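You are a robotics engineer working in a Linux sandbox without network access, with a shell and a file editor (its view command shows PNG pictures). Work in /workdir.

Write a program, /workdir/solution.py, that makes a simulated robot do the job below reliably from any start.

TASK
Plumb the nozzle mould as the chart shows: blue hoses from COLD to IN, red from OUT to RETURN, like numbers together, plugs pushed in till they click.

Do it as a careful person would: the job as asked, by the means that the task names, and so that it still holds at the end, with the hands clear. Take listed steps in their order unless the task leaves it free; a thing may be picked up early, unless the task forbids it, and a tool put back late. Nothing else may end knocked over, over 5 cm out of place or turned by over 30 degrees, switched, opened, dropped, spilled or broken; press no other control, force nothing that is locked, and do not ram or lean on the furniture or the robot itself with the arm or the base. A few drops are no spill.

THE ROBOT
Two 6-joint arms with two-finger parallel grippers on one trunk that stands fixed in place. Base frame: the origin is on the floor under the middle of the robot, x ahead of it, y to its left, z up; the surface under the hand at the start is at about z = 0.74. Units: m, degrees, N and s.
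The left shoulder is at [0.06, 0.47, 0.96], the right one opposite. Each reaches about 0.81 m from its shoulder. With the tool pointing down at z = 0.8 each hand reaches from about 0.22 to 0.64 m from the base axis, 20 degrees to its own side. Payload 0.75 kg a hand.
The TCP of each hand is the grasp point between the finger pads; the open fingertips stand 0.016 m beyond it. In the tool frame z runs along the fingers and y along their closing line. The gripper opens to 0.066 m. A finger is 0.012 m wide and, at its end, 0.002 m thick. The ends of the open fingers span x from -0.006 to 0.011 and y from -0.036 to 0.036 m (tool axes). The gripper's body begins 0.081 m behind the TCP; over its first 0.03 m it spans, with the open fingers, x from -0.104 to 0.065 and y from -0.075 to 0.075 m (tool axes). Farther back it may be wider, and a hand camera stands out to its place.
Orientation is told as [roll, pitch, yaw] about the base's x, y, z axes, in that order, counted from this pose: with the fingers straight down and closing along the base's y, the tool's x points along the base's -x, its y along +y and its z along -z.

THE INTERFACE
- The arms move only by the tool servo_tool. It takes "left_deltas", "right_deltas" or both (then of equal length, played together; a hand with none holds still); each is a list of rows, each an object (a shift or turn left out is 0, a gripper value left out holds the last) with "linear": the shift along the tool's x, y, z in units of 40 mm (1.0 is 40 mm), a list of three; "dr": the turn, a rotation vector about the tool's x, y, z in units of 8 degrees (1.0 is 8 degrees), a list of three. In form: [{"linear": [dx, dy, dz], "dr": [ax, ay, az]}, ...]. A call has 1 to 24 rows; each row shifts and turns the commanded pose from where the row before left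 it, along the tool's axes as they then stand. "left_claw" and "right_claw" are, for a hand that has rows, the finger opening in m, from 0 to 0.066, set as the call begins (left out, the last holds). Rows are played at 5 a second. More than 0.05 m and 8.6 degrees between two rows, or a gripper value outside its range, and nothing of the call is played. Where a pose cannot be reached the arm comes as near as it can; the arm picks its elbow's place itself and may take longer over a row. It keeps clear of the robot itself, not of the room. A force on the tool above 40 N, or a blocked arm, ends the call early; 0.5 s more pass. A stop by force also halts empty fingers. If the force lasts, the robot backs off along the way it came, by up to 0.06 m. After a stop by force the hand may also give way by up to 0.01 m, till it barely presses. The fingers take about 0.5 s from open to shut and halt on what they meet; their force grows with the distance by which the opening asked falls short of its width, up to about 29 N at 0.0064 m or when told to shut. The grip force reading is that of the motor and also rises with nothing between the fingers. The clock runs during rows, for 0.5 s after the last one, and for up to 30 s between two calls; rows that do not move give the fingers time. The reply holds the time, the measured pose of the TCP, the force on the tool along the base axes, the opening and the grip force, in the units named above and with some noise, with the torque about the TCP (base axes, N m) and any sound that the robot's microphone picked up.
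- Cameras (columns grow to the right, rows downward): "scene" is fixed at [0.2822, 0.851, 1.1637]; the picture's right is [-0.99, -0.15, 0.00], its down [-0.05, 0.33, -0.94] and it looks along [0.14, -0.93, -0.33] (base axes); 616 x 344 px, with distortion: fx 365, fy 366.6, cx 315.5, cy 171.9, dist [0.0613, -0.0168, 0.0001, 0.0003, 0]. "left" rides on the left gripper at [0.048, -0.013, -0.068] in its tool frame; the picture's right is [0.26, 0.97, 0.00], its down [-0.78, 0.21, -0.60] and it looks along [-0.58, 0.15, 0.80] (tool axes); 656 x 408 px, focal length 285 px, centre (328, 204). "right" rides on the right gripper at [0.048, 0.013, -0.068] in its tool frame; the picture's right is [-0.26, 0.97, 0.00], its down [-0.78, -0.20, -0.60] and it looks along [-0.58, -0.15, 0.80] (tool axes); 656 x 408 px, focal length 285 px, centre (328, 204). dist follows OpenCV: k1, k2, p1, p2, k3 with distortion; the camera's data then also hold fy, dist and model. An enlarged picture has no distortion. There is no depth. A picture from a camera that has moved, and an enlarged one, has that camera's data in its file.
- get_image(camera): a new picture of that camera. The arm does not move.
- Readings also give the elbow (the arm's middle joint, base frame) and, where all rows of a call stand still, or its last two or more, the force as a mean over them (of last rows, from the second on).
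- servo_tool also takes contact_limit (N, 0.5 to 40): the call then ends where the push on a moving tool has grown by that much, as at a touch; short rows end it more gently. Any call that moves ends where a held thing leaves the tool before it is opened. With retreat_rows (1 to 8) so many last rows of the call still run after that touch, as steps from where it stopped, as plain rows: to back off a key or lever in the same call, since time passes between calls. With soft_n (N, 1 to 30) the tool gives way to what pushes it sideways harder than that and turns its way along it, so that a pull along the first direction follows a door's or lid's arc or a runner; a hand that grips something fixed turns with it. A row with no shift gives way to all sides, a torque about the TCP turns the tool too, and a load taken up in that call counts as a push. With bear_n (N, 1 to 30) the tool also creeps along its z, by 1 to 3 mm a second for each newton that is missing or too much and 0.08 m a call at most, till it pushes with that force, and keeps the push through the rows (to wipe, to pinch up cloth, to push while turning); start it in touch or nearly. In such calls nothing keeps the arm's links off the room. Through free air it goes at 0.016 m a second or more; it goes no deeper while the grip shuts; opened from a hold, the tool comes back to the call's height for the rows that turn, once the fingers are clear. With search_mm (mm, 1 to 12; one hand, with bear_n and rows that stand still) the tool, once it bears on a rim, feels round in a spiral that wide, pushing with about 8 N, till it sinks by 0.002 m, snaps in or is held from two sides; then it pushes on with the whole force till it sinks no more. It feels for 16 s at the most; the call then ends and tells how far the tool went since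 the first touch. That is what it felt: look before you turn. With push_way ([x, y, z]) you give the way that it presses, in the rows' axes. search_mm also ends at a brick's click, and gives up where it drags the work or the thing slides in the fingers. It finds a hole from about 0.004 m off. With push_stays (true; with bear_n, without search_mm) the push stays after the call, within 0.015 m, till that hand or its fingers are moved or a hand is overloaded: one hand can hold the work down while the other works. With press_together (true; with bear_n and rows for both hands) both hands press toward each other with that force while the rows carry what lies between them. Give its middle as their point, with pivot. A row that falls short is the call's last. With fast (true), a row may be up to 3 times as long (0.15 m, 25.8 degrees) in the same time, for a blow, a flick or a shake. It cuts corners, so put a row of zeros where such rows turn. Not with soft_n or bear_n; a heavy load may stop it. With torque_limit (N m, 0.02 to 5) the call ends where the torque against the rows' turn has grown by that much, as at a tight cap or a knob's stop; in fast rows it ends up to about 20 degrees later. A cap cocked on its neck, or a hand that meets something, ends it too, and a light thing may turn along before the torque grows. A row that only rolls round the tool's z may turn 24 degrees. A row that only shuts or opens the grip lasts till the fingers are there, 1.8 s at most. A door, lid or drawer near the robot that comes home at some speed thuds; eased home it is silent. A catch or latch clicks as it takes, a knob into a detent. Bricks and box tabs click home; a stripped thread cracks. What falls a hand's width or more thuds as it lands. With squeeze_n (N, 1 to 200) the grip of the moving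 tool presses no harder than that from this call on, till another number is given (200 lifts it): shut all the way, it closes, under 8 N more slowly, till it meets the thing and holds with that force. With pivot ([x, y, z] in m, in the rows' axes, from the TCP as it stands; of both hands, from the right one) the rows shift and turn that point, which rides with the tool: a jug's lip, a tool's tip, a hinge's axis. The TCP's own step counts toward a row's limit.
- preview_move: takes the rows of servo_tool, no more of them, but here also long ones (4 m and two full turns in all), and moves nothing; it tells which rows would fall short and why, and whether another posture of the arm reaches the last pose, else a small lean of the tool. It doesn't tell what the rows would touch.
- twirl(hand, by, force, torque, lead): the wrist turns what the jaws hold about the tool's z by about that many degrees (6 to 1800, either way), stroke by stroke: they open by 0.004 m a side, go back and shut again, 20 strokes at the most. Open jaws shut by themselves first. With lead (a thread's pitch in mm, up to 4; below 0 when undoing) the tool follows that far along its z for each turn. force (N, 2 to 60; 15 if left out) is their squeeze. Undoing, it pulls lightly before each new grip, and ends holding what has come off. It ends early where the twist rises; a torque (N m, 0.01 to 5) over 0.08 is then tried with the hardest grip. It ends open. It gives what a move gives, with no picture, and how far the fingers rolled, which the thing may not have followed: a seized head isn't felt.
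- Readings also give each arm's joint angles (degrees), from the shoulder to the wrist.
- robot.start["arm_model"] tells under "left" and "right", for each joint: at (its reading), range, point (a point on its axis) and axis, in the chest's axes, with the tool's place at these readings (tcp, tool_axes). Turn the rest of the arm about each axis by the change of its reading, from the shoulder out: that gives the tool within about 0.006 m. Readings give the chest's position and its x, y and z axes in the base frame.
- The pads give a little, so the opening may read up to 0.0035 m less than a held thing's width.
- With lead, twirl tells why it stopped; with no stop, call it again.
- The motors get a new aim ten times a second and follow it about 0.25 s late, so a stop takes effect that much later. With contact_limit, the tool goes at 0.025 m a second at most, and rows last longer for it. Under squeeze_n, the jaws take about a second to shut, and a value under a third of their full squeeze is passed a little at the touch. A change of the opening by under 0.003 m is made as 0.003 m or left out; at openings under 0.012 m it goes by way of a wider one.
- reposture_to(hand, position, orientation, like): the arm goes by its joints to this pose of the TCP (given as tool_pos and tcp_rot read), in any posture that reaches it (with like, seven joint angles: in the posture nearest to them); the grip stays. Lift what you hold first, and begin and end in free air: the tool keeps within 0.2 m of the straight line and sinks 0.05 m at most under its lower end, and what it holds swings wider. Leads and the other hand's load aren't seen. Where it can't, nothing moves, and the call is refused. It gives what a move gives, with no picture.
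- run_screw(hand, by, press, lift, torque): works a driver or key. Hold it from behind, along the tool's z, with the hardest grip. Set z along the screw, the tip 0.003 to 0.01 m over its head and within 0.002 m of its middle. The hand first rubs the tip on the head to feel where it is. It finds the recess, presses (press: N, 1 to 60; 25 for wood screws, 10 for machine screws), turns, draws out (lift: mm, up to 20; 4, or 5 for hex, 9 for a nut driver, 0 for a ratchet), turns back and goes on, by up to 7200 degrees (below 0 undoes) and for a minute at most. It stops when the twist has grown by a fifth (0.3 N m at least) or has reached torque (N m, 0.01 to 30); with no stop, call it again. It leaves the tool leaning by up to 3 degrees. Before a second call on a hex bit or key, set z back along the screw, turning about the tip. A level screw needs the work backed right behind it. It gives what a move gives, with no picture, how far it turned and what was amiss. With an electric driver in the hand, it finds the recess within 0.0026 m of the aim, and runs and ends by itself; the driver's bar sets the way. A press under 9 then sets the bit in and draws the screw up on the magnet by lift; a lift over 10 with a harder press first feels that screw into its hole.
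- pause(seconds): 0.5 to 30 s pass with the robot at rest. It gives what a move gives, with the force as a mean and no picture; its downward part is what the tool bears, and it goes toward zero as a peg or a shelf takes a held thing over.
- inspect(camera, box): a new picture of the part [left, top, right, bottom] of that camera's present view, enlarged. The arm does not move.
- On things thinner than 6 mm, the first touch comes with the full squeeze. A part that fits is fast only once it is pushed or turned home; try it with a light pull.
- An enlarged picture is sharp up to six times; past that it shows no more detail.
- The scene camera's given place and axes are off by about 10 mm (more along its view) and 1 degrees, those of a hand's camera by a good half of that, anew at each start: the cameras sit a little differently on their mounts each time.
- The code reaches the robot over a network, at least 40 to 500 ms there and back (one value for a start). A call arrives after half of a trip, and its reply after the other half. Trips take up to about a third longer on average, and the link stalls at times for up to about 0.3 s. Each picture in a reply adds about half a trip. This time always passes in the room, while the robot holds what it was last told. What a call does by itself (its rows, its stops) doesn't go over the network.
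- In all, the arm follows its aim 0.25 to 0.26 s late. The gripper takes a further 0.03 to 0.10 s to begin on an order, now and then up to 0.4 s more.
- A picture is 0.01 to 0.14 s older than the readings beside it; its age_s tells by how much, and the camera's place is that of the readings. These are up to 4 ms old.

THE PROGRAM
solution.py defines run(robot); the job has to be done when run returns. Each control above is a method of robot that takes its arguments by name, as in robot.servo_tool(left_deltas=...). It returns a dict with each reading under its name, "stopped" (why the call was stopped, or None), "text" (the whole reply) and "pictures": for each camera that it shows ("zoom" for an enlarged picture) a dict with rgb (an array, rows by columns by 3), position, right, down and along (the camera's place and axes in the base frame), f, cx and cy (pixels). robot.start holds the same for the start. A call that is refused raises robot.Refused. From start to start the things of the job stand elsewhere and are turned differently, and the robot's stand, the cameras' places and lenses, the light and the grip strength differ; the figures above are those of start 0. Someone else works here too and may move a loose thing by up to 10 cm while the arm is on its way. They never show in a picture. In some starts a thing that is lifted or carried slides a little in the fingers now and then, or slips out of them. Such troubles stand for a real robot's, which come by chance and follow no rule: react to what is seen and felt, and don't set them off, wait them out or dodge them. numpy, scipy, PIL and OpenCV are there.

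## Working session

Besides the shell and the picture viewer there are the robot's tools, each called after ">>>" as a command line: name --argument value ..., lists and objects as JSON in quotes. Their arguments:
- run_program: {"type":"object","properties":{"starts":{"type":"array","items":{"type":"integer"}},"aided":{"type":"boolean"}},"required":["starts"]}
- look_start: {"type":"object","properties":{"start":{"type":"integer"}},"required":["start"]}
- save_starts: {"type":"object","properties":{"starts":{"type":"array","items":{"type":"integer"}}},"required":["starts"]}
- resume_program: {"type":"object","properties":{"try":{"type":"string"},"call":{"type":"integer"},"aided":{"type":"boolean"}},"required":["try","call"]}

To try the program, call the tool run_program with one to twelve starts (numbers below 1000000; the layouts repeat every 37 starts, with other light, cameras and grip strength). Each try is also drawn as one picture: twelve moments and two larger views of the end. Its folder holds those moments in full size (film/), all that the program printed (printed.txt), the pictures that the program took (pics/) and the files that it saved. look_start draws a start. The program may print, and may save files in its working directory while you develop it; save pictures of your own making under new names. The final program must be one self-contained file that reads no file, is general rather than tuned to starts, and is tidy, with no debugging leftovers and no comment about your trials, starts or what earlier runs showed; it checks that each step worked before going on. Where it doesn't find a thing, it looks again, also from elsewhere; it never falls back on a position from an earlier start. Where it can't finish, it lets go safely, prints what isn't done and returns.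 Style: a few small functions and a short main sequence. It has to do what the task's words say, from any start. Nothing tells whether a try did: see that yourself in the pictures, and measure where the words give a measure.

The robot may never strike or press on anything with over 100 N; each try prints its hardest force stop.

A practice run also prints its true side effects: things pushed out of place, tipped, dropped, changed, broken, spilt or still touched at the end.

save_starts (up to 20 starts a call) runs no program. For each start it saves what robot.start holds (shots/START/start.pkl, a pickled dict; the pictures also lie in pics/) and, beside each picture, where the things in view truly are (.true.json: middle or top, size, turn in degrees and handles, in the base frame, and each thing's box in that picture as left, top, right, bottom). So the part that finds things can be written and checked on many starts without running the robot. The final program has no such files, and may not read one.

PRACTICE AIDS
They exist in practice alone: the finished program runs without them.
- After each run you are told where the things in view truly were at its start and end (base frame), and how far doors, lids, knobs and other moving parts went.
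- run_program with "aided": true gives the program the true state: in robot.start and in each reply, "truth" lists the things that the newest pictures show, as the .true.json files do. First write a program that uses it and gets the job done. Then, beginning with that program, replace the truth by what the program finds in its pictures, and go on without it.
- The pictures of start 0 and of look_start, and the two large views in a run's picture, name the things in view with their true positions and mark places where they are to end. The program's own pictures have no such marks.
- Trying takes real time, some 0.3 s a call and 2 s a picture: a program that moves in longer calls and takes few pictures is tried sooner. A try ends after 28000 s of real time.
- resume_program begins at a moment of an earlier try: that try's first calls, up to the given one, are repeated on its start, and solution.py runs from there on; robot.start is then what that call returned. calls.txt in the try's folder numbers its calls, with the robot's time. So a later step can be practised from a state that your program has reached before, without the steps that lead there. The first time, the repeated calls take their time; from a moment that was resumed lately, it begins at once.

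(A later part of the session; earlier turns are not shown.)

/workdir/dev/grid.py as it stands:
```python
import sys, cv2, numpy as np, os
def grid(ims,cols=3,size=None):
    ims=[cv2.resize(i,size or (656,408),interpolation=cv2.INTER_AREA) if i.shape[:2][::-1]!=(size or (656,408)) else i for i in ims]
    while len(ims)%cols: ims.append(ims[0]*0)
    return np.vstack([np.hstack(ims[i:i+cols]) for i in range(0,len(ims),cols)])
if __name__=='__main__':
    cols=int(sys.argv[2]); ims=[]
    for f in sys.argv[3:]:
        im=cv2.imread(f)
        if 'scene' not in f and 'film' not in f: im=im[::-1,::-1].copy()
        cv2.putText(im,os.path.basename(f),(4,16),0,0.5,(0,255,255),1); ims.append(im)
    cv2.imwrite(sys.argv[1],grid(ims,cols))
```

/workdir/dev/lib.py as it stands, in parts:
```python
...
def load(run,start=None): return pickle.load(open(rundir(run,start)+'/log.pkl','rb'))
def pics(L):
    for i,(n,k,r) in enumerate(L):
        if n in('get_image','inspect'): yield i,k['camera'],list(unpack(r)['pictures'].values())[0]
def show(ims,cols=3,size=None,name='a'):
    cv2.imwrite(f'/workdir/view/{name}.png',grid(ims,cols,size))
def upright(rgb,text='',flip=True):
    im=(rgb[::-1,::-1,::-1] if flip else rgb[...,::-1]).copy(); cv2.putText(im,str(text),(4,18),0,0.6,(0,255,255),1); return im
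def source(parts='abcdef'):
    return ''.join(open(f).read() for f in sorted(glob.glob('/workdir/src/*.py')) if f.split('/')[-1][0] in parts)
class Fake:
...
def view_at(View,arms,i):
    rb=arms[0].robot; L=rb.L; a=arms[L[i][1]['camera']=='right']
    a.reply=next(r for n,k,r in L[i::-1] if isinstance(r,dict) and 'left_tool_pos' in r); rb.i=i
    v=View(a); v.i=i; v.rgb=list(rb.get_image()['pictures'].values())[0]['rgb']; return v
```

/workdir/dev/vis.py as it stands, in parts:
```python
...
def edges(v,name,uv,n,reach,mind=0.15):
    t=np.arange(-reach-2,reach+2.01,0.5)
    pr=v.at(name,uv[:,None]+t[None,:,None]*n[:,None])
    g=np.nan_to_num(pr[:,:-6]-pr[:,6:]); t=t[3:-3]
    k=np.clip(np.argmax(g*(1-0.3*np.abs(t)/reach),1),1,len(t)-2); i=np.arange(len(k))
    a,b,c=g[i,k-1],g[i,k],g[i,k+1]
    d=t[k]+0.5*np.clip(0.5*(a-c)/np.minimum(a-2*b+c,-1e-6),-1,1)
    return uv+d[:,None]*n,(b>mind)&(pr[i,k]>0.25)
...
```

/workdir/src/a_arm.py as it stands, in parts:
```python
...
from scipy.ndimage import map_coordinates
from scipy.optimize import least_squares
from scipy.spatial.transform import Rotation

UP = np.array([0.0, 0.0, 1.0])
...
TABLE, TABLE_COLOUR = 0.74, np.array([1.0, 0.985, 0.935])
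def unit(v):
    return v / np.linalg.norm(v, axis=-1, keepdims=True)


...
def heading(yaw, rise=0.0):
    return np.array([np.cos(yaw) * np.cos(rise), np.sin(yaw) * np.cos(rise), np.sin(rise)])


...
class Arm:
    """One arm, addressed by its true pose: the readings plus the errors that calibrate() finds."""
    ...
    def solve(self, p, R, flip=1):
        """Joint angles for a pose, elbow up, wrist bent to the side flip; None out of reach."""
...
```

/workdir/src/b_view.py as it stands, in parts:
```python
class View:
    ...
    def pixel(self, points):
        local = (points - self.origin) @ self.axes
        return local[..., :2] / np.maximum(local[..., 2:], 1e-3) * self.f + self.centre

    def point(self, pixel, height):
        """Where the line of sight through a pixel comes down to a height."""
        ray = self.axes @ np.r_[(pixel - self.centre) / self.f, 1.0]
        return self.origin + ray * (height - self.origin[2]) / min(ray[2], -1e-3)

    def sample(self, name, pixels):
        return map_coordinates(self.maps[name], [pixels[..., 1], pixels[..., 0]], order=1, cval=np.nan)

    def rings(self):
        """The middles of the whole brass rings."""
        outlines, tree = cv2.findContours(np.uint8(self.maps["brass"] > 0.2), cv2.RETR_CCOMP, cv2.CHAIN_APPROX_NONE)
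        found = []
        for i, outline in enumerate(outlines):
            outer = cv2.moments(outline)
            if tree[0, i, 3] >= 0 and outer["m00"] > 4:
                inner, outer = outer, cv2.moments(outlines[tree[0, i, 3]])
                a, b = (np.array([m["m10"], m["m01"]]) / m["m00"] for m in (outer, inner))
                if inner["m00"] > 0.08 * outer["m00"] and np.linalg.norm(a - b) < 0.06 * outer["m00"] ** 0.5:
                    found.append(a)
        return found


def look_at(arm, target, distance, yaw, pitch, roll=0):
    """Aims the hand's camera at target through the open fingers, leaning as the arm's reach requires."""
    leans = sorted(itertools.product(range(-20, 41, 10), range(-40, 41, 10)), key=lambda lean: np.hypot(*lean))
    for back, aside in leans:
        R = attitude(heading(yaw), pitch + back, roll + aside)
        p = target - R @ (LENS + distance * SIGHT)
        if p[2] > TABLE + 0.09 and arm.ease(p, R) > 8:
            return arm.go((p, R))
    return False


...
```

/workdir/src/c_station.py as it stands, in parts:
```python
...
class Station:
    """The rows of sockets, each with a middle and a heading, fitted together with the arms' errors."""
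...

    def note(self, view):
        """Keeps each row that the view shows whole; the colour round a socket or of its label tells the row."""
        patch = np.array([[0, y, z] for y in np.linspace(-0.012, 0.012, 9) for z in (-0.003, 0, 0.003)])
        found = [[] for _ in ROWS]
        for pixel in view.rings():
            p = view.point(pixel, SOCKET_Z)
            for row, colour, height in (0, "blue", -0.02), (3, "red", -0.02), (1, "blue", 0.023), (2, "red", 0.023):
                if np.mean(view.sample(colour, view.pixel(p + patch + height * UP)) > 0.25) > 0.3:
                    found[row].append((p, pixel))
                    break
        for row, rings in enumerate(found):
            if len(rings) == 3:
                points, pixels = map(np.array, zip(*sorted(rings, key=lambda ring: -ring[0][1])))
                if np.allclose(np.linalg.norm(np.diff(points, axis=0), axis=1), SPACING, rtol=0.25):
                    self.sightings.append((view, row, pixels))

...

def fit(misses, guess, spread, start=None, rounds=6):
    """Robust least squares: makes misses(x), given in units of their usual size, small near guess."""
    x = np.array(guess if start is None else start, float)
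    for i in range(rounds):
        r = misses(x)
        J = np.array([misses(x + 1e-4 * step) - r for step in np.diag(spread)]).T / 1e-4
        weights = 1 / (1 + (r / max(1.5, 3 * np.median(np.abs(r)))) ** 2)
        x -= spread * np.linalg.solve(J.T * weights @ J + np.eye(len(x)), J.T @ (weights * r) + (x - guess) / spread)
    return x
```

View /workdir/view/a.png

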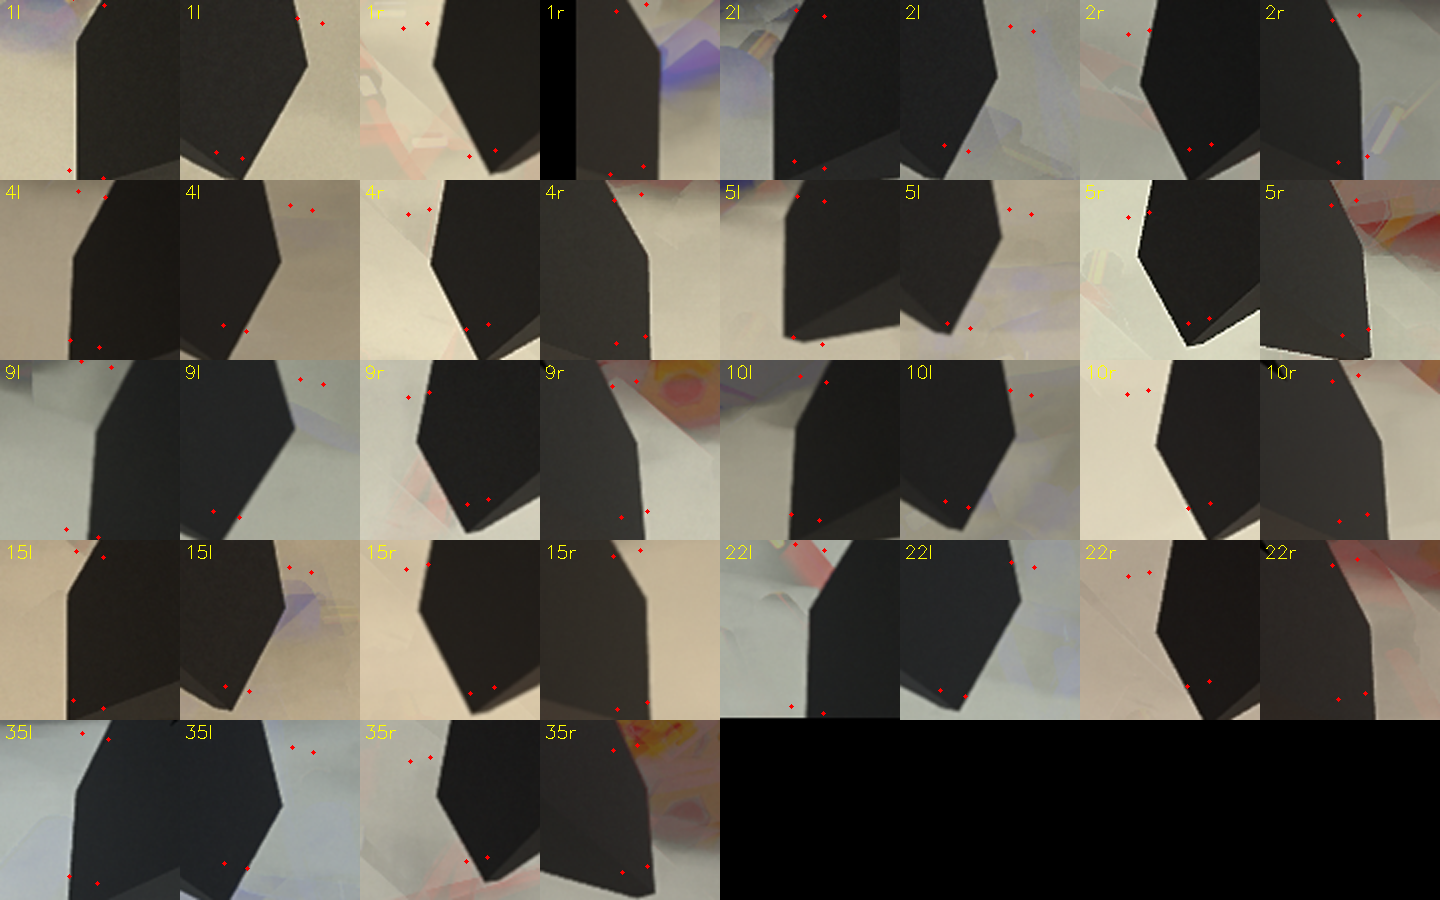

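```bash
cd /workdir/dev; python3 -c "
from lib import *
show([upright(p['rgb'],i) for s in (9,22,35) for i,h,p in list(pics(load(14,s)))[-8:]],4,(492,306))
L=load(14,9); t=L[-3][2]['truth']; print(type(t)); print((t if isinstance(t,list) else t['things'])[:3])
"
```

```text
<class 'list'>
[{'name': 'blue hose', 'centre': [0.245, 0.004, 0.743], 'corners': [[0.316, -0.135, 0.748], [0.281, 0.162, 0.748], [0.262, 0.14, 0.746], [0.265, -0.107, 0.744]], 'top_z': 0.748}, {'name': 'blue hose plug', 'centre': [0.299, 0.18, 0.748], 'size': [0.016, 0.016, 0.038], 'yaw': -45.0, 'tilt': 90, 'foot_top_z': [0.74, 0.756]}, {'name': 'blue hose plug', 'centre': [0.34, -0.145, 0.748], 'size': [0.016, 0.016, 0.038], 'yaw': -111.0, 'tilt': 91, 'foot_top_z': [0.74, 0.756]}]
```

View /workdir/view/a.png

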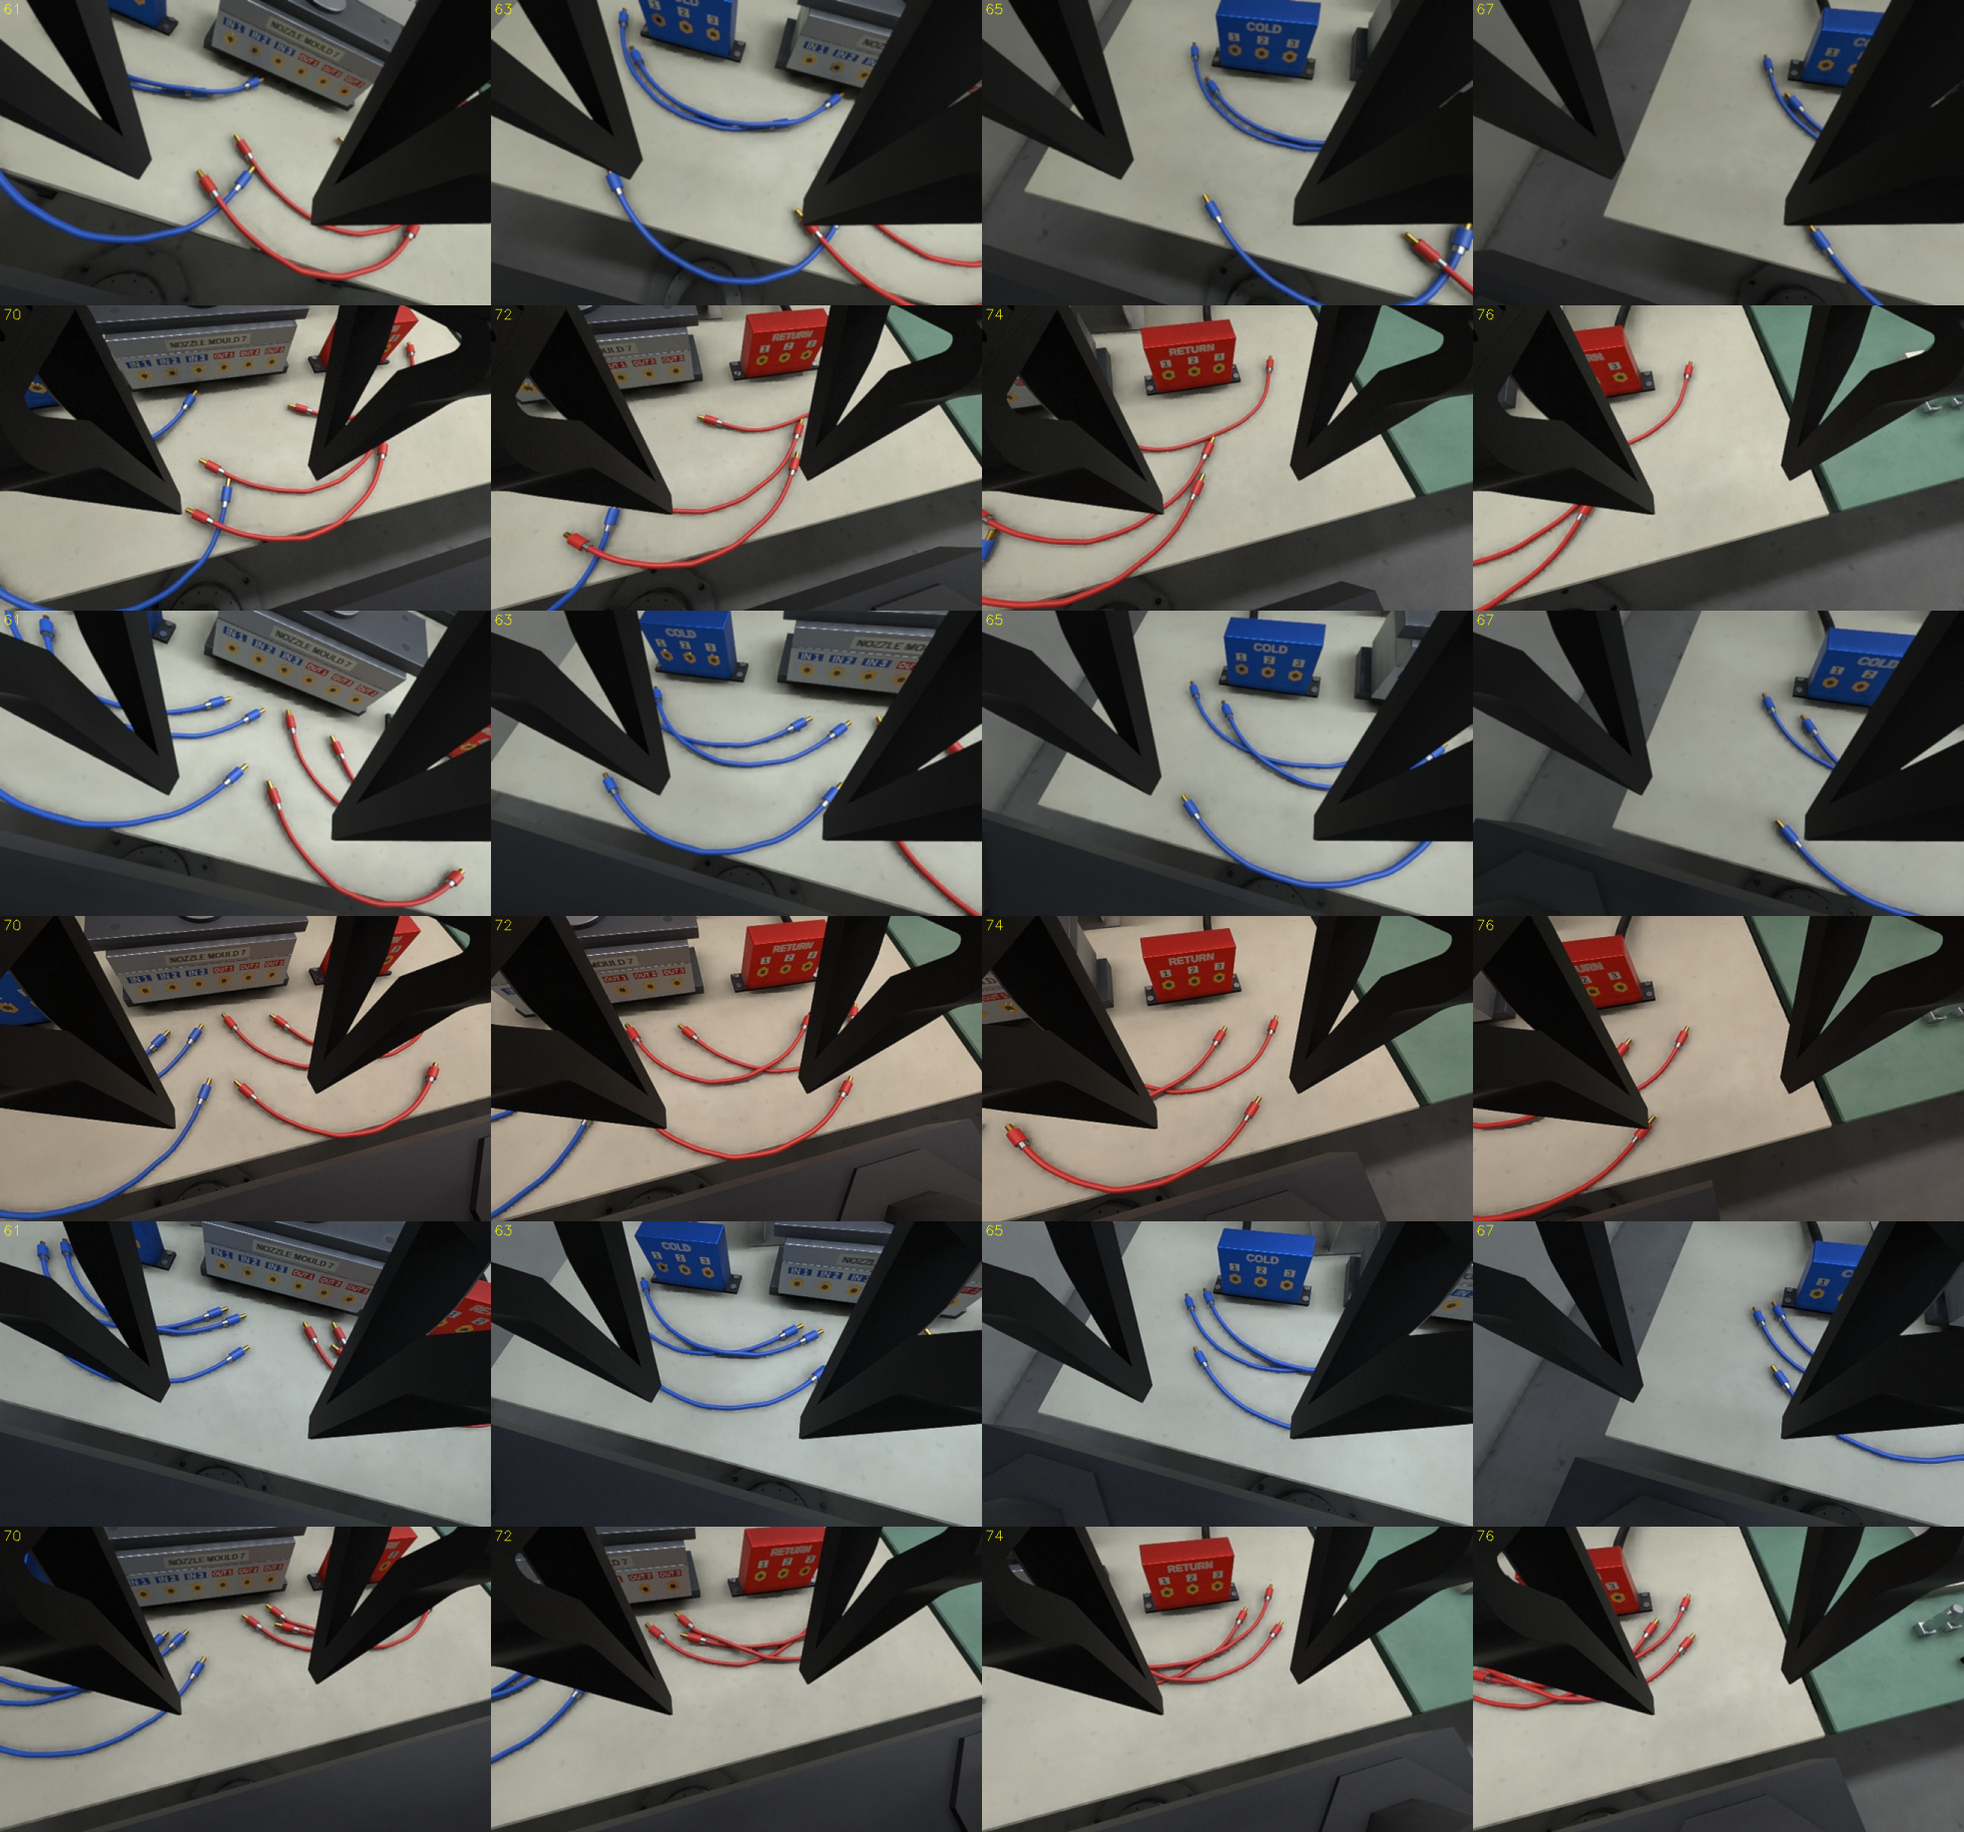

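```bash
cd /workdir; python3 - <<'E'
s=open('src/b_view.py').read()
s=s.replace('''    def rings(self):''','''    def edges(self, outline, reach):
        """For each point of an outline: the nearest edge of its colour, the way across it, and whether there is one."""
        names, points, outward, tangents = outline
        pixels = self.pixel(points)
        across = unit(self.pixel(points + 1e-4 * tangents) - pixels)[:, ::-1] * [1, -1]
        across *= np.sign(((self.pixel(points + 1e-4 * outward) - pixels) * across).sum(1, keepdims=True))
        reach = reach * self.f / np.linalg.norm(points[0] - self.origin) + 1
        blur = 3 + int(self.f / 500)
        steps = np.arange(-2 * int(reach) - 2 * blur, 2 * int(reach) + 2 * blur + 1) / 2
        lines = pixels[:, None] + steps[:, None] * across[:, None]
        profiles = np.zeros(lines.shape[:2])
        for name in set(names):
            profiles[names == name] = self.sample(name, lines[names == name])
        drop = np.nan_to_num(profiles[:, :-2 * blur] - profiles[:, 2 * blur:])
        steps, rows = steps[blur:-blur], np.arange(len(points))
        best = np.clip(np.argmax(drop * (1 - 0.4 * np.abs(steps) / reach), axis=1), 1, len(steps) - 2)
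        a, b, c = (drop[rows, best + i] for i in (-1, 0, 1))
        shift = steps[best] + np.clip(0.25 * (a - c) / np.minimum(a - 2 * b + c, -1e-6), -0.5, 0.5)
        return pixels + shift[:, None] * across, across, (b > 0.12) & (profiles[rows, best] > 0.2)

    def rings(self):''')
s=s.replace('''def look_at(''','''def fit(misses, guess, spread, start=None, rounds=6):
    """Robust least squares: makes misses(x), given in units of their usual size, small near guess."""
    x = np.array(guess if start is None else start, float)
    for _ in range(rounds):
        r = misses(x)
        J = np.array([misses(x + 1e-4 * step) - r for step in np.diag(spread)]).T / 1e-4
        weights = 1 / (1 + (r / max(1.5, 2 * np.median(np.abs(r)))) ** 2)
        x -= spread * np.linalg.solve(J.T * weights @ J + np.eye(len(x)), J.T @ (weights * r) + (x - guess) / spread)
    return x


def fit_outline(views, outline, guess, spread, reaches, start=None):
    """Moves outline(x, view) onto the edges in the views; gives x and the share of it that the best view confirms."""
    x = np.array(guess if start is None else start, float)
    for reach in reaches:
        found = [view.edges(outline(x, view), reach) for view in views]

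        def misses(x):
            return [((view.pixel(outline(x, view)[1]) - edge) * across).sum(1)[ok] / (0.6 + view.f / 1000)
                    for view, (edge, across, ok) in zip(views, found)]

        if not any(ok.any() for _, _, ok in found):
            return x, 0.0
        x = fit(lambda x: np.concatenate(misses(x)), guess, spread, x, 2)
    return x, max(np.sum(np.abs(miss) < 1.5) for miss in misses(x)) / len(found[0][2])


def look_at(''')
open('src/b_view.py','w').write(s)
s=open('src/c_station.py').read()
s=s[:s.index('\n\ndef fit(')]
open('src/c_station.py','w').write(s)
E
cat > src/d_hoses.py <<'E'


# A plug along its axis, from its middle: brass nose, coloured body, steel ferrule, then the hose.
TIP, FRONT, REAR, NECK = 0.019, 0.005, -0.019, -0.026
NOSE_R, BODY_R, FERRULE_R, HOSE_R = 0.0035, 0.0076, 0.0056, 0.0045
HOSE_LENGTH = 0.356


def plug_outline(middle, axis, colour, view):
    """Points on the edges of a plug as the view sees them, with their colours, outward ways and tangents."""
    eye = view.origin - middle
    near = unit(eye - (eye @ axis) * axis)
    side, parts = np.cross(axis, near), []
    for name, radius, ends in ("brass", NOSE_R, (0.012, TIP - 0.001)), (colour, BODY_R, (REAR + 0.002, FRONT - 0.002)):
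        for sign in 1, -1:
            out = unit(sign * side + near * radius / (eye @ near))
            parts += [(name, middle + s * axis + radius * out, out, axis) for s in np.linspace(*ends, 7)]
    for name, radius, s, way in (("brass", NOSE_R, TIP, 1), (colour, BODY_R, FRONT, 1),
                                 (colour, FERRULE_R, REAR, -1), (colour, HOSE_R, NECK, 1)):
        half = -1 if s > 0 and eye @ axis > s else 1
        for angle in np.linspace(-0.9, 0.9, 7):
            out = half * np.cos(angle) * near + np.sin(angle) * side
            parts.append((name, middle + s * axis + radius * out, way * axis, np.cross(axis, out)))
    return [np.array(column) for column in zip(*parts)]


class Plug:
    """A hose's end: where its middle is, where its nose points, and the socket (row, number) that it is in."""

    def __init__(self, colour, middle, axis, socket=None):
        self.colour, self.middle, self.axis, self.socket = colour, middle, axis, socket

    def refine(self, views, reaches):
        """Fits the plug to its edges in the views; gives the share of them that were found."""
        guess = np.r_[self.middle, np.arctan2(self.axis[1], self.axis[0]), np.arcsin(self.axis[2])]
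        x, share = fit_outline(views, lambda x, view: plug_outline(x[:3], heading(*x[3:]), self.colour, view),
                               guess, np.array([0.003, 0.003, 0.001, 0.1, 0.03]), reaches)
        self.middle, self.axis = x[:3], heading(*x[3:])
        return share


class Scan:
    """Views of the table from above, and what they show of one colour's hoses."""

    def __init__(self, views, colour, station):
        self.views, self.colour = views, colour
        for view in views:
            coloured = view.maps[colour] > 0.25
            hidden = (view.maps["light"] < 0.42 * np.percentile(view.maps["light"], 85)) & ~coloured
            hidden = np.uint8(hidden & (view.maps["brass"] < 0.2))
            hidden = cv2.dilate(cv2.morphologyEx(hidden, cv2.MORPH_OPEN, np.ones((7, 7))), np.ones((5, 5)))
            for corners in station.faces():
                cv2.fillConvexPoly(hidden, cv2.convexHull(np.int32(view.pixel(corners).clip(-2000, 2000))), 1)
            inside, outside = (cv2.distanceTransform(np.uint8(m), cv2.DIST_L2, 5) for m in (coloured, ~coloured))
            view.maps["depth"] = np.where(hidden, np.nan, cv2.GaussianBlur(inside - outside, (0, 0), 0.7))
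            view.maps["seen"] = np.where(hidden, np.nan, 1.0)

    def likeness(self, middles, axes):
        """How well the views agree with a plug at each of these poses, from 0 to 1."""
        marks = [("brass", 1, 3, [(s, 0, NOSE_R / 2) for s in (0.011, 0.014, 0.017)]),
                 (self.colour, 1, 3, [(s, t, 0.004) for s in (-0.015, -0.007, 0.002) for t in (-0.005, 0, 0.005)]),
                 (self.colour, 0, 1, [(-0.0225, 0, FERRULE_R)]),
                 (self.colour, 1, 1, [(s, 0, 0.002) for s in (-0.031, -0.037)]),
                 (self.colour, 0, 1, [(s, t, 0) for s in (-0.007, 0.014) for t in (-0.011, 0.011)])]
        frames = np.stack([axes, unit(np.cross(UP, axes)), np.broadcast_to(UP, axes.shape)], axis=1)
        score = 0
        for name, wanted, weight, points in marks:
            pixels = [view.pixel(middles[:, None] + np.array(points) @ frames) for view in self.views]
            values = np.array([view.sample(name, at) * view.sample("seen", at) for view, at in zip(self.views, pixels)])
            agree = 1 - np.abs(np.clip((values - 0.1) / 0.2, 0, 1) - wanted)
            score += weight * ((np.nansum(agree, 0) + 0.02) / (np.isfinite(agree).sum(0) + 0.1)).mean(1)
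        return score / 9

    def plugs(self):
        """The loose plugs: each brassy spot is tried as the nose of one."""
        yaws, heights, backs = (a.ravel() for a in np.meshgrid(np.radians(np.arange(0, 360, 8)),
                                                               [0.008, 0.013, 0.018, 0.026], [0.011, 0.013, 0.015]))
        axes, found = heading(yaws, 0 * yaws).T, []
        for view in self.views:
            _, _, stats, spots = cv2.connectedComponentsWithStats(np.uint8(view.maps["brass"] * view.maps["seen"] > 0.2))
            for spot in spots[1:][stats[1:, cv2.CC_STAT_AREA] >= 5]:
                middles = view.point(spot, TABLE + heights[:, None]) - backs[:, None] * axes
                scores = self.likeness(middles, axes) - 2 * (heights - 0.008)
                found.append((scores.max(), Plug(self.colour, middles[scores.argmax()], axes[scores.argmax()])))
        plugs = []
        for score, plug in sorted(found, key=lambda pair: -pair[0]):
            if score > 0.65 and all(np.linalg.norm(plug.middle - other.middle) > 0.013 for other in plugs):
                plug.score = score
                plug.share = plug.refine(self.views, (0.003, 0.002))
                plugs.append(plug)
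        return plugs

    def absence(self, points):
        """How far the views put each point off a hose's middle line: 0 on it, 1 at its edge."""
        off = np.array([1 - view.sample("depth", view.pixel(points)) / view.f / HOSE_R
                        * ((points - view.origin) @ view.axes[:, 2]) for view in self.views])
        off = np.clip(off, 0, 2) ** 2
        return (np.nansum(off, 0) + 0.05) / (np.isfinite(off).sum(0) + 0.1)

    def follow(self, plug, steps=14):
        """The likeliest courses of half a hose from a plug on: their costs, points and last directions."""
        step = HOSE_LENGTH / 2 / steps
        bends, climbs = (np.radians(a.ravel()) for a in np.meshgrid(np.arange(-24, 25, 3), [-10, -4, 0, 4, 10]))
        paths = (plug.middle + NECK * plug.axis)[None, None]
        yaw, rise = np.array([np.arctan2(-plug.axis[1], -plug.axis[0])]), np.array([np.arcsin(-plug.axis[2])])
        cost, curve = np.zeros(1), np.zeros(1)
        for i in range(steps):
            parent = np.repeat(np.arange(len(cost)), len(bends))
            bend, climb = np.tile(bends, len(cost)), np.tile(climbs, len(cost))
            yaw, rise, curve = yaw[parent] + bend, rise[parent] + climb, curve[parent]
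            points = paths[parent, -1] + step * heading(yaw, rise).T
            lift = points[:, 2] - TABLE - HOSE_R
            cost = cost[parent] + ((bend - curve) / 0.15) ** 2 + (climb / 0.15) ** 2 + 4 * self.absence(points)
            cost += (np.minimum(lift, 0) / 0.003) ** 2 + 4 * lift
            cells = np.round(np.column_stack([points / [0.002, 0.002, 0.004], yaw / 0.08])) @ [1, 1e3, 1e6, 1e9]
            order = np.argsort(cost)[:6000]
            keep = order[np.sort(np.unique(cells[order], return_index=True)[1])[:400]]
            paths = np.concatenate([paths[parent[keep]], points[keep, None]], axis=1)
            cost, yaw, rise, curve = cost[keep], yaw[keep], rise[keep], (0.7 * curve + 0.3 * bend)[keep]
        return cost, paths, heading(yaw, rise).T

    def links(self, plugs):
        """For each two plugs, the cost and course of the likeliest hose between them."""
        halves, links = [self.follow(plug) for plug in plugs], {}
        for i, j in itertools.combinations(range(len(plugs)), 2):
            (cost_i, paths_i, ways_i), (cost_j, paths_j, ways_j) = halves[i], halves[j]
            cost = (cost_i[:, None] + cost_j + cdist(paths_i[:, -1], paths_j[:, -1], "sqeuclidean") / 0.003 ** 2
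                    + cdist(ways_i, -ways_j, "sqeuclidean") / 0.15 ** 2)
            a, b = np.unravel_index(cost.argmin(), cost.shape)
            links[i, j] = cost[a, b], np.vstack([paths_i[a], paths_j[b, -2::-1]])
        return links
E
python3 - <<'E'
s=open('/workdir/src/a_arm.py').read()
s=s.replace("from scipy.optimize import least_squares\n","from scipy.spatial.distance import cdist\n")
open('/workdir/src/a_arm.py','w').write(s)
s=open('/workdir/src/c_station.py').read()
s=s.replace('''    def note(self''','''    def faces(self):
        """The corners of the two coloured blocks and of the mould's labelled face."""
        for row, half, depth, low, high in (0, 0.08, 0.045, -0.045, 0.075), (3, 0.08, 0.045, -0.045, 0.075), \\
                (1, 0.075, 0.0, -0.015, 0.04), (2, 0.075, 0.0, -0.015, 0.04):
            yaw = self.rows[row, 3]
            box = np.array(list(itertools.product([-0.002, depth], [-half, half], [low, high])))
            yield self.rows[row, :3] + box @ np.array([heading(yaw), heading(yaw + np.pi / 2), UP])

    def note(self''')
open('/workdir/src/c_station.py','w').write(s)
E
cat > dev/t6.py <<'E'
from lib import *
exec(source())
cal=pickle.load(open('cal14.pkl','rb')); ims=[]
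np.set_printoptions(precision=1)
for s in [int(a) for a in sys.argv[1:]] or cal:
    L=load(14,s); rb=Fake(L); arms=[Arm(rb,h) for h in('left','right')]; S=Station(arms); S.rows=cal[s][0]
    for a,e in zip(arms,cal[s][1]): a.errors=e
    T={tuple(t['centre']):t for n,k,r in L if isinstance(r,dict) for t in r.get('truth') or [] if 'plug' in t['name']}
    for a,col in zip(arms,('blue','red')):
        V=[view_at(View,arms,i) for i,(n,k,r) in enumerate(L) if n=='get_image' and k['camera']==a.hand]
        t0=time.time(); sc=Scan(V,col,S); P=sc.plugs(); t1=time.time(); P.sort(key=lambda p:-p.middle[1]); K=sc.links(P); t2=time.time()
        o=''
        for p in P:
            c=min(T,key=lambda c:np.linalg.norm(c-p.middle)); e=(p.middle-c)*1e3
            o+=f" [{p.score:.2f} {p.share:.2f} e{np.linalg.norm(e[:2]):.1f} z{e[2]:.1f} a{(np.degrees(np.arctan2(p.axis[1],p.axis[0]))-T[c]['yaw']+90)%360-180:.0f}]"
        print(s,col,len(P),f'{t1-t0:.1f}s {t2-t1:.1f}s',o); best=sorted(K,key=lambda k:K[k][0])[:6]; print('      ',[(k,round(K[k][0])) for k in best])
        v=V[1]; im=v.rgb.copy(); im[np.isnan(v.maps['seen'])]//=2
        for k,c in zip(best[:3],((255,255,0),(0,255,0),(255,0,255))): cv2.polylines(im,[np.int32(v.pixel(K[k][1])*16)],False,c,1,cv2.LINE_AA,4)
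        ims.append(upright(im,s))
show(ims,4,(492,306))
E
cd dev; python3 t6.py
```

```text
1 blue 6 0.7s 1.0s  [0.94 1.00 e2.5 z0.6 a-1] [0.96 0.98 e2.4 z-0.1 a-0] [0.83 1.00 e3.9 z-0.1 a-1] [0.92 1.00 e3.1 z0.3 a-0] [0.83 0.89 e2.8 z0.4 a1] [0.93 0.96 e3.9 z0.2 a-0]
       [((1, 3), 10), ((0, 4), 15), ((2, 5), 15), ((2, 4), 353), ((0, 2), 534), ((0, 5), 555)]
1 red 6 0.8s 1.0s  [0.93 1.00 e5.5 z1.2 a1] [0.90 1.00 e81.0 z0.9 a-3] [0.91 1.00 e4.5 z0.2 a0] [0.82 0.88 e4.6 z-0.1 a-1] [0.81 0.86 e92.0 z0.5 a-2] [0.87 0.96 e4.8 z-0.1 a0]
       [((0, 3), 7), ((2, 5), 13), ((1, 4), 14), ((2, 4), 565), ((1, 5), 860), ((1, 2), 876)]
2 blue 5 0.6s 0.8s  [0.93 1.00 e5.0 z-0.8 a0] [0.88 0.82 e4.6 z1.0 a-2] [0.94 1.00 e3.1 z-1.0 a1] [0.97 0.98 e2.2 z-1.1 a1] [0.92 0.96 e3.0 z-0.8 a0]
       [((0, 3), 8), ((1, 4), 16), ((1, 3), 1664), ((0, 1), 1951), ((0, 4), 2266), ((1, 2), 2295)]
2 red 6 0.7s 0.9s  [0.96 0.93 e1.9 z-1.1 a0] [0.95 1.00 e81.0 z0.3 a-23] [0.95 1.00 e3.1 z0.4 a-1] [0.79 1.00 e2.4 z-0.0 a-2] [0.94 1.00 e66.1 z-0.2 a9] [0.92 1.00 e2.9 z-0.2 a1]
       [((0, 3), 10), ((1, 4), 13), ((2, 5), 13), ((1, 3), 27), ((0, 4), 37), ((2, 4), 70)]
4 blue 6 0.6s 0.9s  [0.80 1.00 e3.7 z0.3 a0] [0.84 1.00 e4.0 z0.6 a0] [0.89 0.88 e3.9 z0.5 a0] [0.93 0.98 e4.1 z4.4 a0] [0.94 0.95 e7.3 z0.1 a1] [0.90 1.00 e7.0 z0.1 a0]
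       [((0, 3), 13), ((2, 5), 13), ((1, 4), 16), ((1, 3), 503), ((2, 4), 657), ((1, 5), 745)]
4 red 6 0.7s 0.9s  [0.94 1.00 e8.1 z-0.2 a1] [0.96 1.00 e60.5 z0.1 a31] [0.93 0.98 e8.3 z0.1 a-1] [0.92 1.00 e9.2 z0.1 a-0] [0.94 1.00 e55.6 z0.1 a-7] [0.90 1.00 e9.4 z-1.7 a0]
       [((2, 5), 12), ((0, 3), 15), ((1, 4), 16), ((2, 4), 19), ((1, 5), 23), ((0, 5), 65)]
5 blue 6 0.6s 0.9s  [0.75 0.88 e4.8 z4.4 a0] [0.68 0.82 e7.0 z-0.8 a-1] [0.80 0.98 e6.7 z-2.1 a-1] [0.93 1.00 e5.1 z-1.3 a-1] [0.85 1.00 e4.8 z-1.3 a-0] [0.84 1.00 e3.2 z-1.1 a-1]
       [((1, 4), 13), ((2, 5), 14), ((0, 3), 15), ((1, 3), 16), ((0, 4), 23), ((3, 4), 175)]
5 red 6 0.6s 0.9s  [0.90 1.00 e64.8 z-0.4 a2] [0.85 1.00 e4.0 z-0.1 a-0] [0.93 1.00 e4.7 z-0.6 a-1] [0.89 1.00 e73.0 z1.9 a2] [0.79 0.77 e3.1 z-0.7 a-0] [0.88 1.00 e2.9 z-1.1 a-0]
       [((2, 5), 12), ((1, 4), 12), ((0, 3), 13), ((2, 3), 270), ((1, 3), 370), ((0, 5), 395)]
9 blue 4 0.5s 0.6s  [0.71 0.98 e1.8 z3.3 a-1] [0.95 1.00 e1.2 z4.8 a-0] [0.80 0.84 e3.1 z2.0 a-0] [0.95 0.88 e1.9 z-0.5 a-0]
       [((0, 2), 13), ((1, 3), 20), ((1, 2), 3475), ((2, 3), 3738), ((0, 1), 4109), ((0, 3), 4121)]
9 red 6 0.7s 0.8s  [0.94 0.98 e2.2 z-0.9 a2] [0.93 0.96 e2.3 z-1.1 a-1] [0.94 0.98 e1.4 z-0.9 a1] [0.85 0.98 e1.4 z-1.4 a0] [0.90 0.98 e70.0 z-0.4 a-0] [0.70 0.86 e3.0 z-2.4 a-0]
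       [((0, 3), 13), ((1, 4), 16), ((2, 5), 21), ((1, 3), 425), ((0, 4), 525), ((0, 1), 567)]
10 blue 7 0.8s 1.0s  [0.86 0.98 e2.8 z0.4 a-0] [0.79 1.00 e1.9 z0.6 a-0] [0.96 0.96 e2.0 z-0.2 a1] [0.74 0.91 e0.8 z0.8 a-0] [0.65 0.91 e2.0 z0.8 a1] [0.68 0.39 e7.7 z-5.4 a-47] [0.92 0.96 e1.1 z0.1 a-1]
       [((0, 3), 12), ((1, 4), 15), ((2, 6), 30), ((1, 3), 329), ((0, 4), 525), ((0, 1), 577)]
10 red 6 0.6s 0.8s  [0.92 1.00 e74.7 z0.2 a78] [0.96 1.00 e1.2 z-2.7 a2] [0.94 1.00 e0.4 z-0.2 a1] [0.93 1.00 e131.9 z-0.5 a-7] [0.91 1.00 e1.0 z-0.1 a-2] [0.89 0.91 e0.8 z-1.4 a-1]
       [((1, 4), 8), ((2, 5), 13), ((0, 3), 16), ((2, 3), 1378), ((3, 5), 1645), ((1, 3), 1762)]
15 blue 6 0.7s 0.9s  [0.93 0.98 e1.1 z-0.1 a0] [0.91 0.98 e1.1 z2.8 a-1] [0.88 0.98 e0.9 z3.3 a0] [0.89 1.00 e0.7 z1.2 a-1] [0.92 0.98 e1.8 z2.0 a0] [0.90 1.00 e0.9 z-0.0 a1]
       [((2, 5), 14), ((0, 3), 15), ((1, 4), 15), ((2, 4), 36), ((1, 2), 175), ((1, 5), 314)]
15 red 6 0.7s 0.9s  [0.91 1.00 e0.9 z-0.2 a0] [0.95 1.00 e0.4 z-0.1 a-1] [0.95 1.00 e0.7 z1.1 a-1] [0.92 0.98 e1.3 z0.7 a-1] [0.87 0.96 e1.2 z-0.3 a-0] [0.89 1.00 e1.3 z-0.3 a-0]
       [((2, 5), 13), ((0, 3), 14), ((1, 4), 15), ((2, 4), 164), ((1, 3), 211), ((3, 4), 345)]
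22 blue 6 0.8s 1.1s  [0.77 0.91 e2.4 z-0.5 a-0] [0.92 1.00 e2.6 z0.7 a0] [0.67 0.79 e1.7 z0.5 a2] [0.90 1.00 e1.3 z-0.5 a0] [0.89 0.96 e0.8 z-1.4 a-1] [0.92 0.98 e1.3 z1.3 a0]
       [((1, 4), 10), ((2, 5), 12), ((0, 3), 15), ((2, 3), 409), ((0, 5), 742), ((3, 5), 746)]
22 red 6 0.7s 0.9s  [0.92 1.00 e1.5 z0.3 a1] [0.95 1.00 e61.6 z-0.8 a64] [0.89 1.00 e0.2 z-1.2 a-0] [0.89 1.00 e104.9 z-0.1 a-5] [0.90 1.00 e1.0 z-0.8 a-0] [0.91 1.00 e2.0 z0.2 a-0]
       [((0, 4), 9), ((1, 3), 13), ((2, 5), 16), ((2, 3), 785), ((0, 3), 1310), ((1, 2), 1316)]
35 blue 6 0.8s 1.0s  [0.72 0.89 e7.3 z0.4 a-1] [0.68 0.84 e7.1 z0.5 a-2] [0.95 0.98 e7.1 z0.9 a-1] [0.94 1.00 e4.9 z0.1 a1] [0.94 1.00 e4.6 z-0.1 a1] [0.94 1.00 e4.8 z-0.3 a-1]
       [((1, 4), 10), ((0, 3), 16), ((2, 5), 16), ((1, 3), 61), ((0, 4), 148), ((0, 1), 236)]
35 red 6 0.7s 0.9s  [0.94 1.00 e5.0 z0.5 a-1] [0.95 1.00 e4.5 z0.7 a-1] [0.94 0.89 e4.9 z0.9 a-2] [0.93 1.00 e70.7 z0.5 a9] [0.91 1.00 e2.4 z0.0 a-1] [0.86 0.95 e3.3 z0.2 a-0]
       [((2, 5), 8), ((0, 3), 13), ((1, 4), 15), ((2, 4), 93), ((1, 5), 106), ((1, 3), 170)]
```

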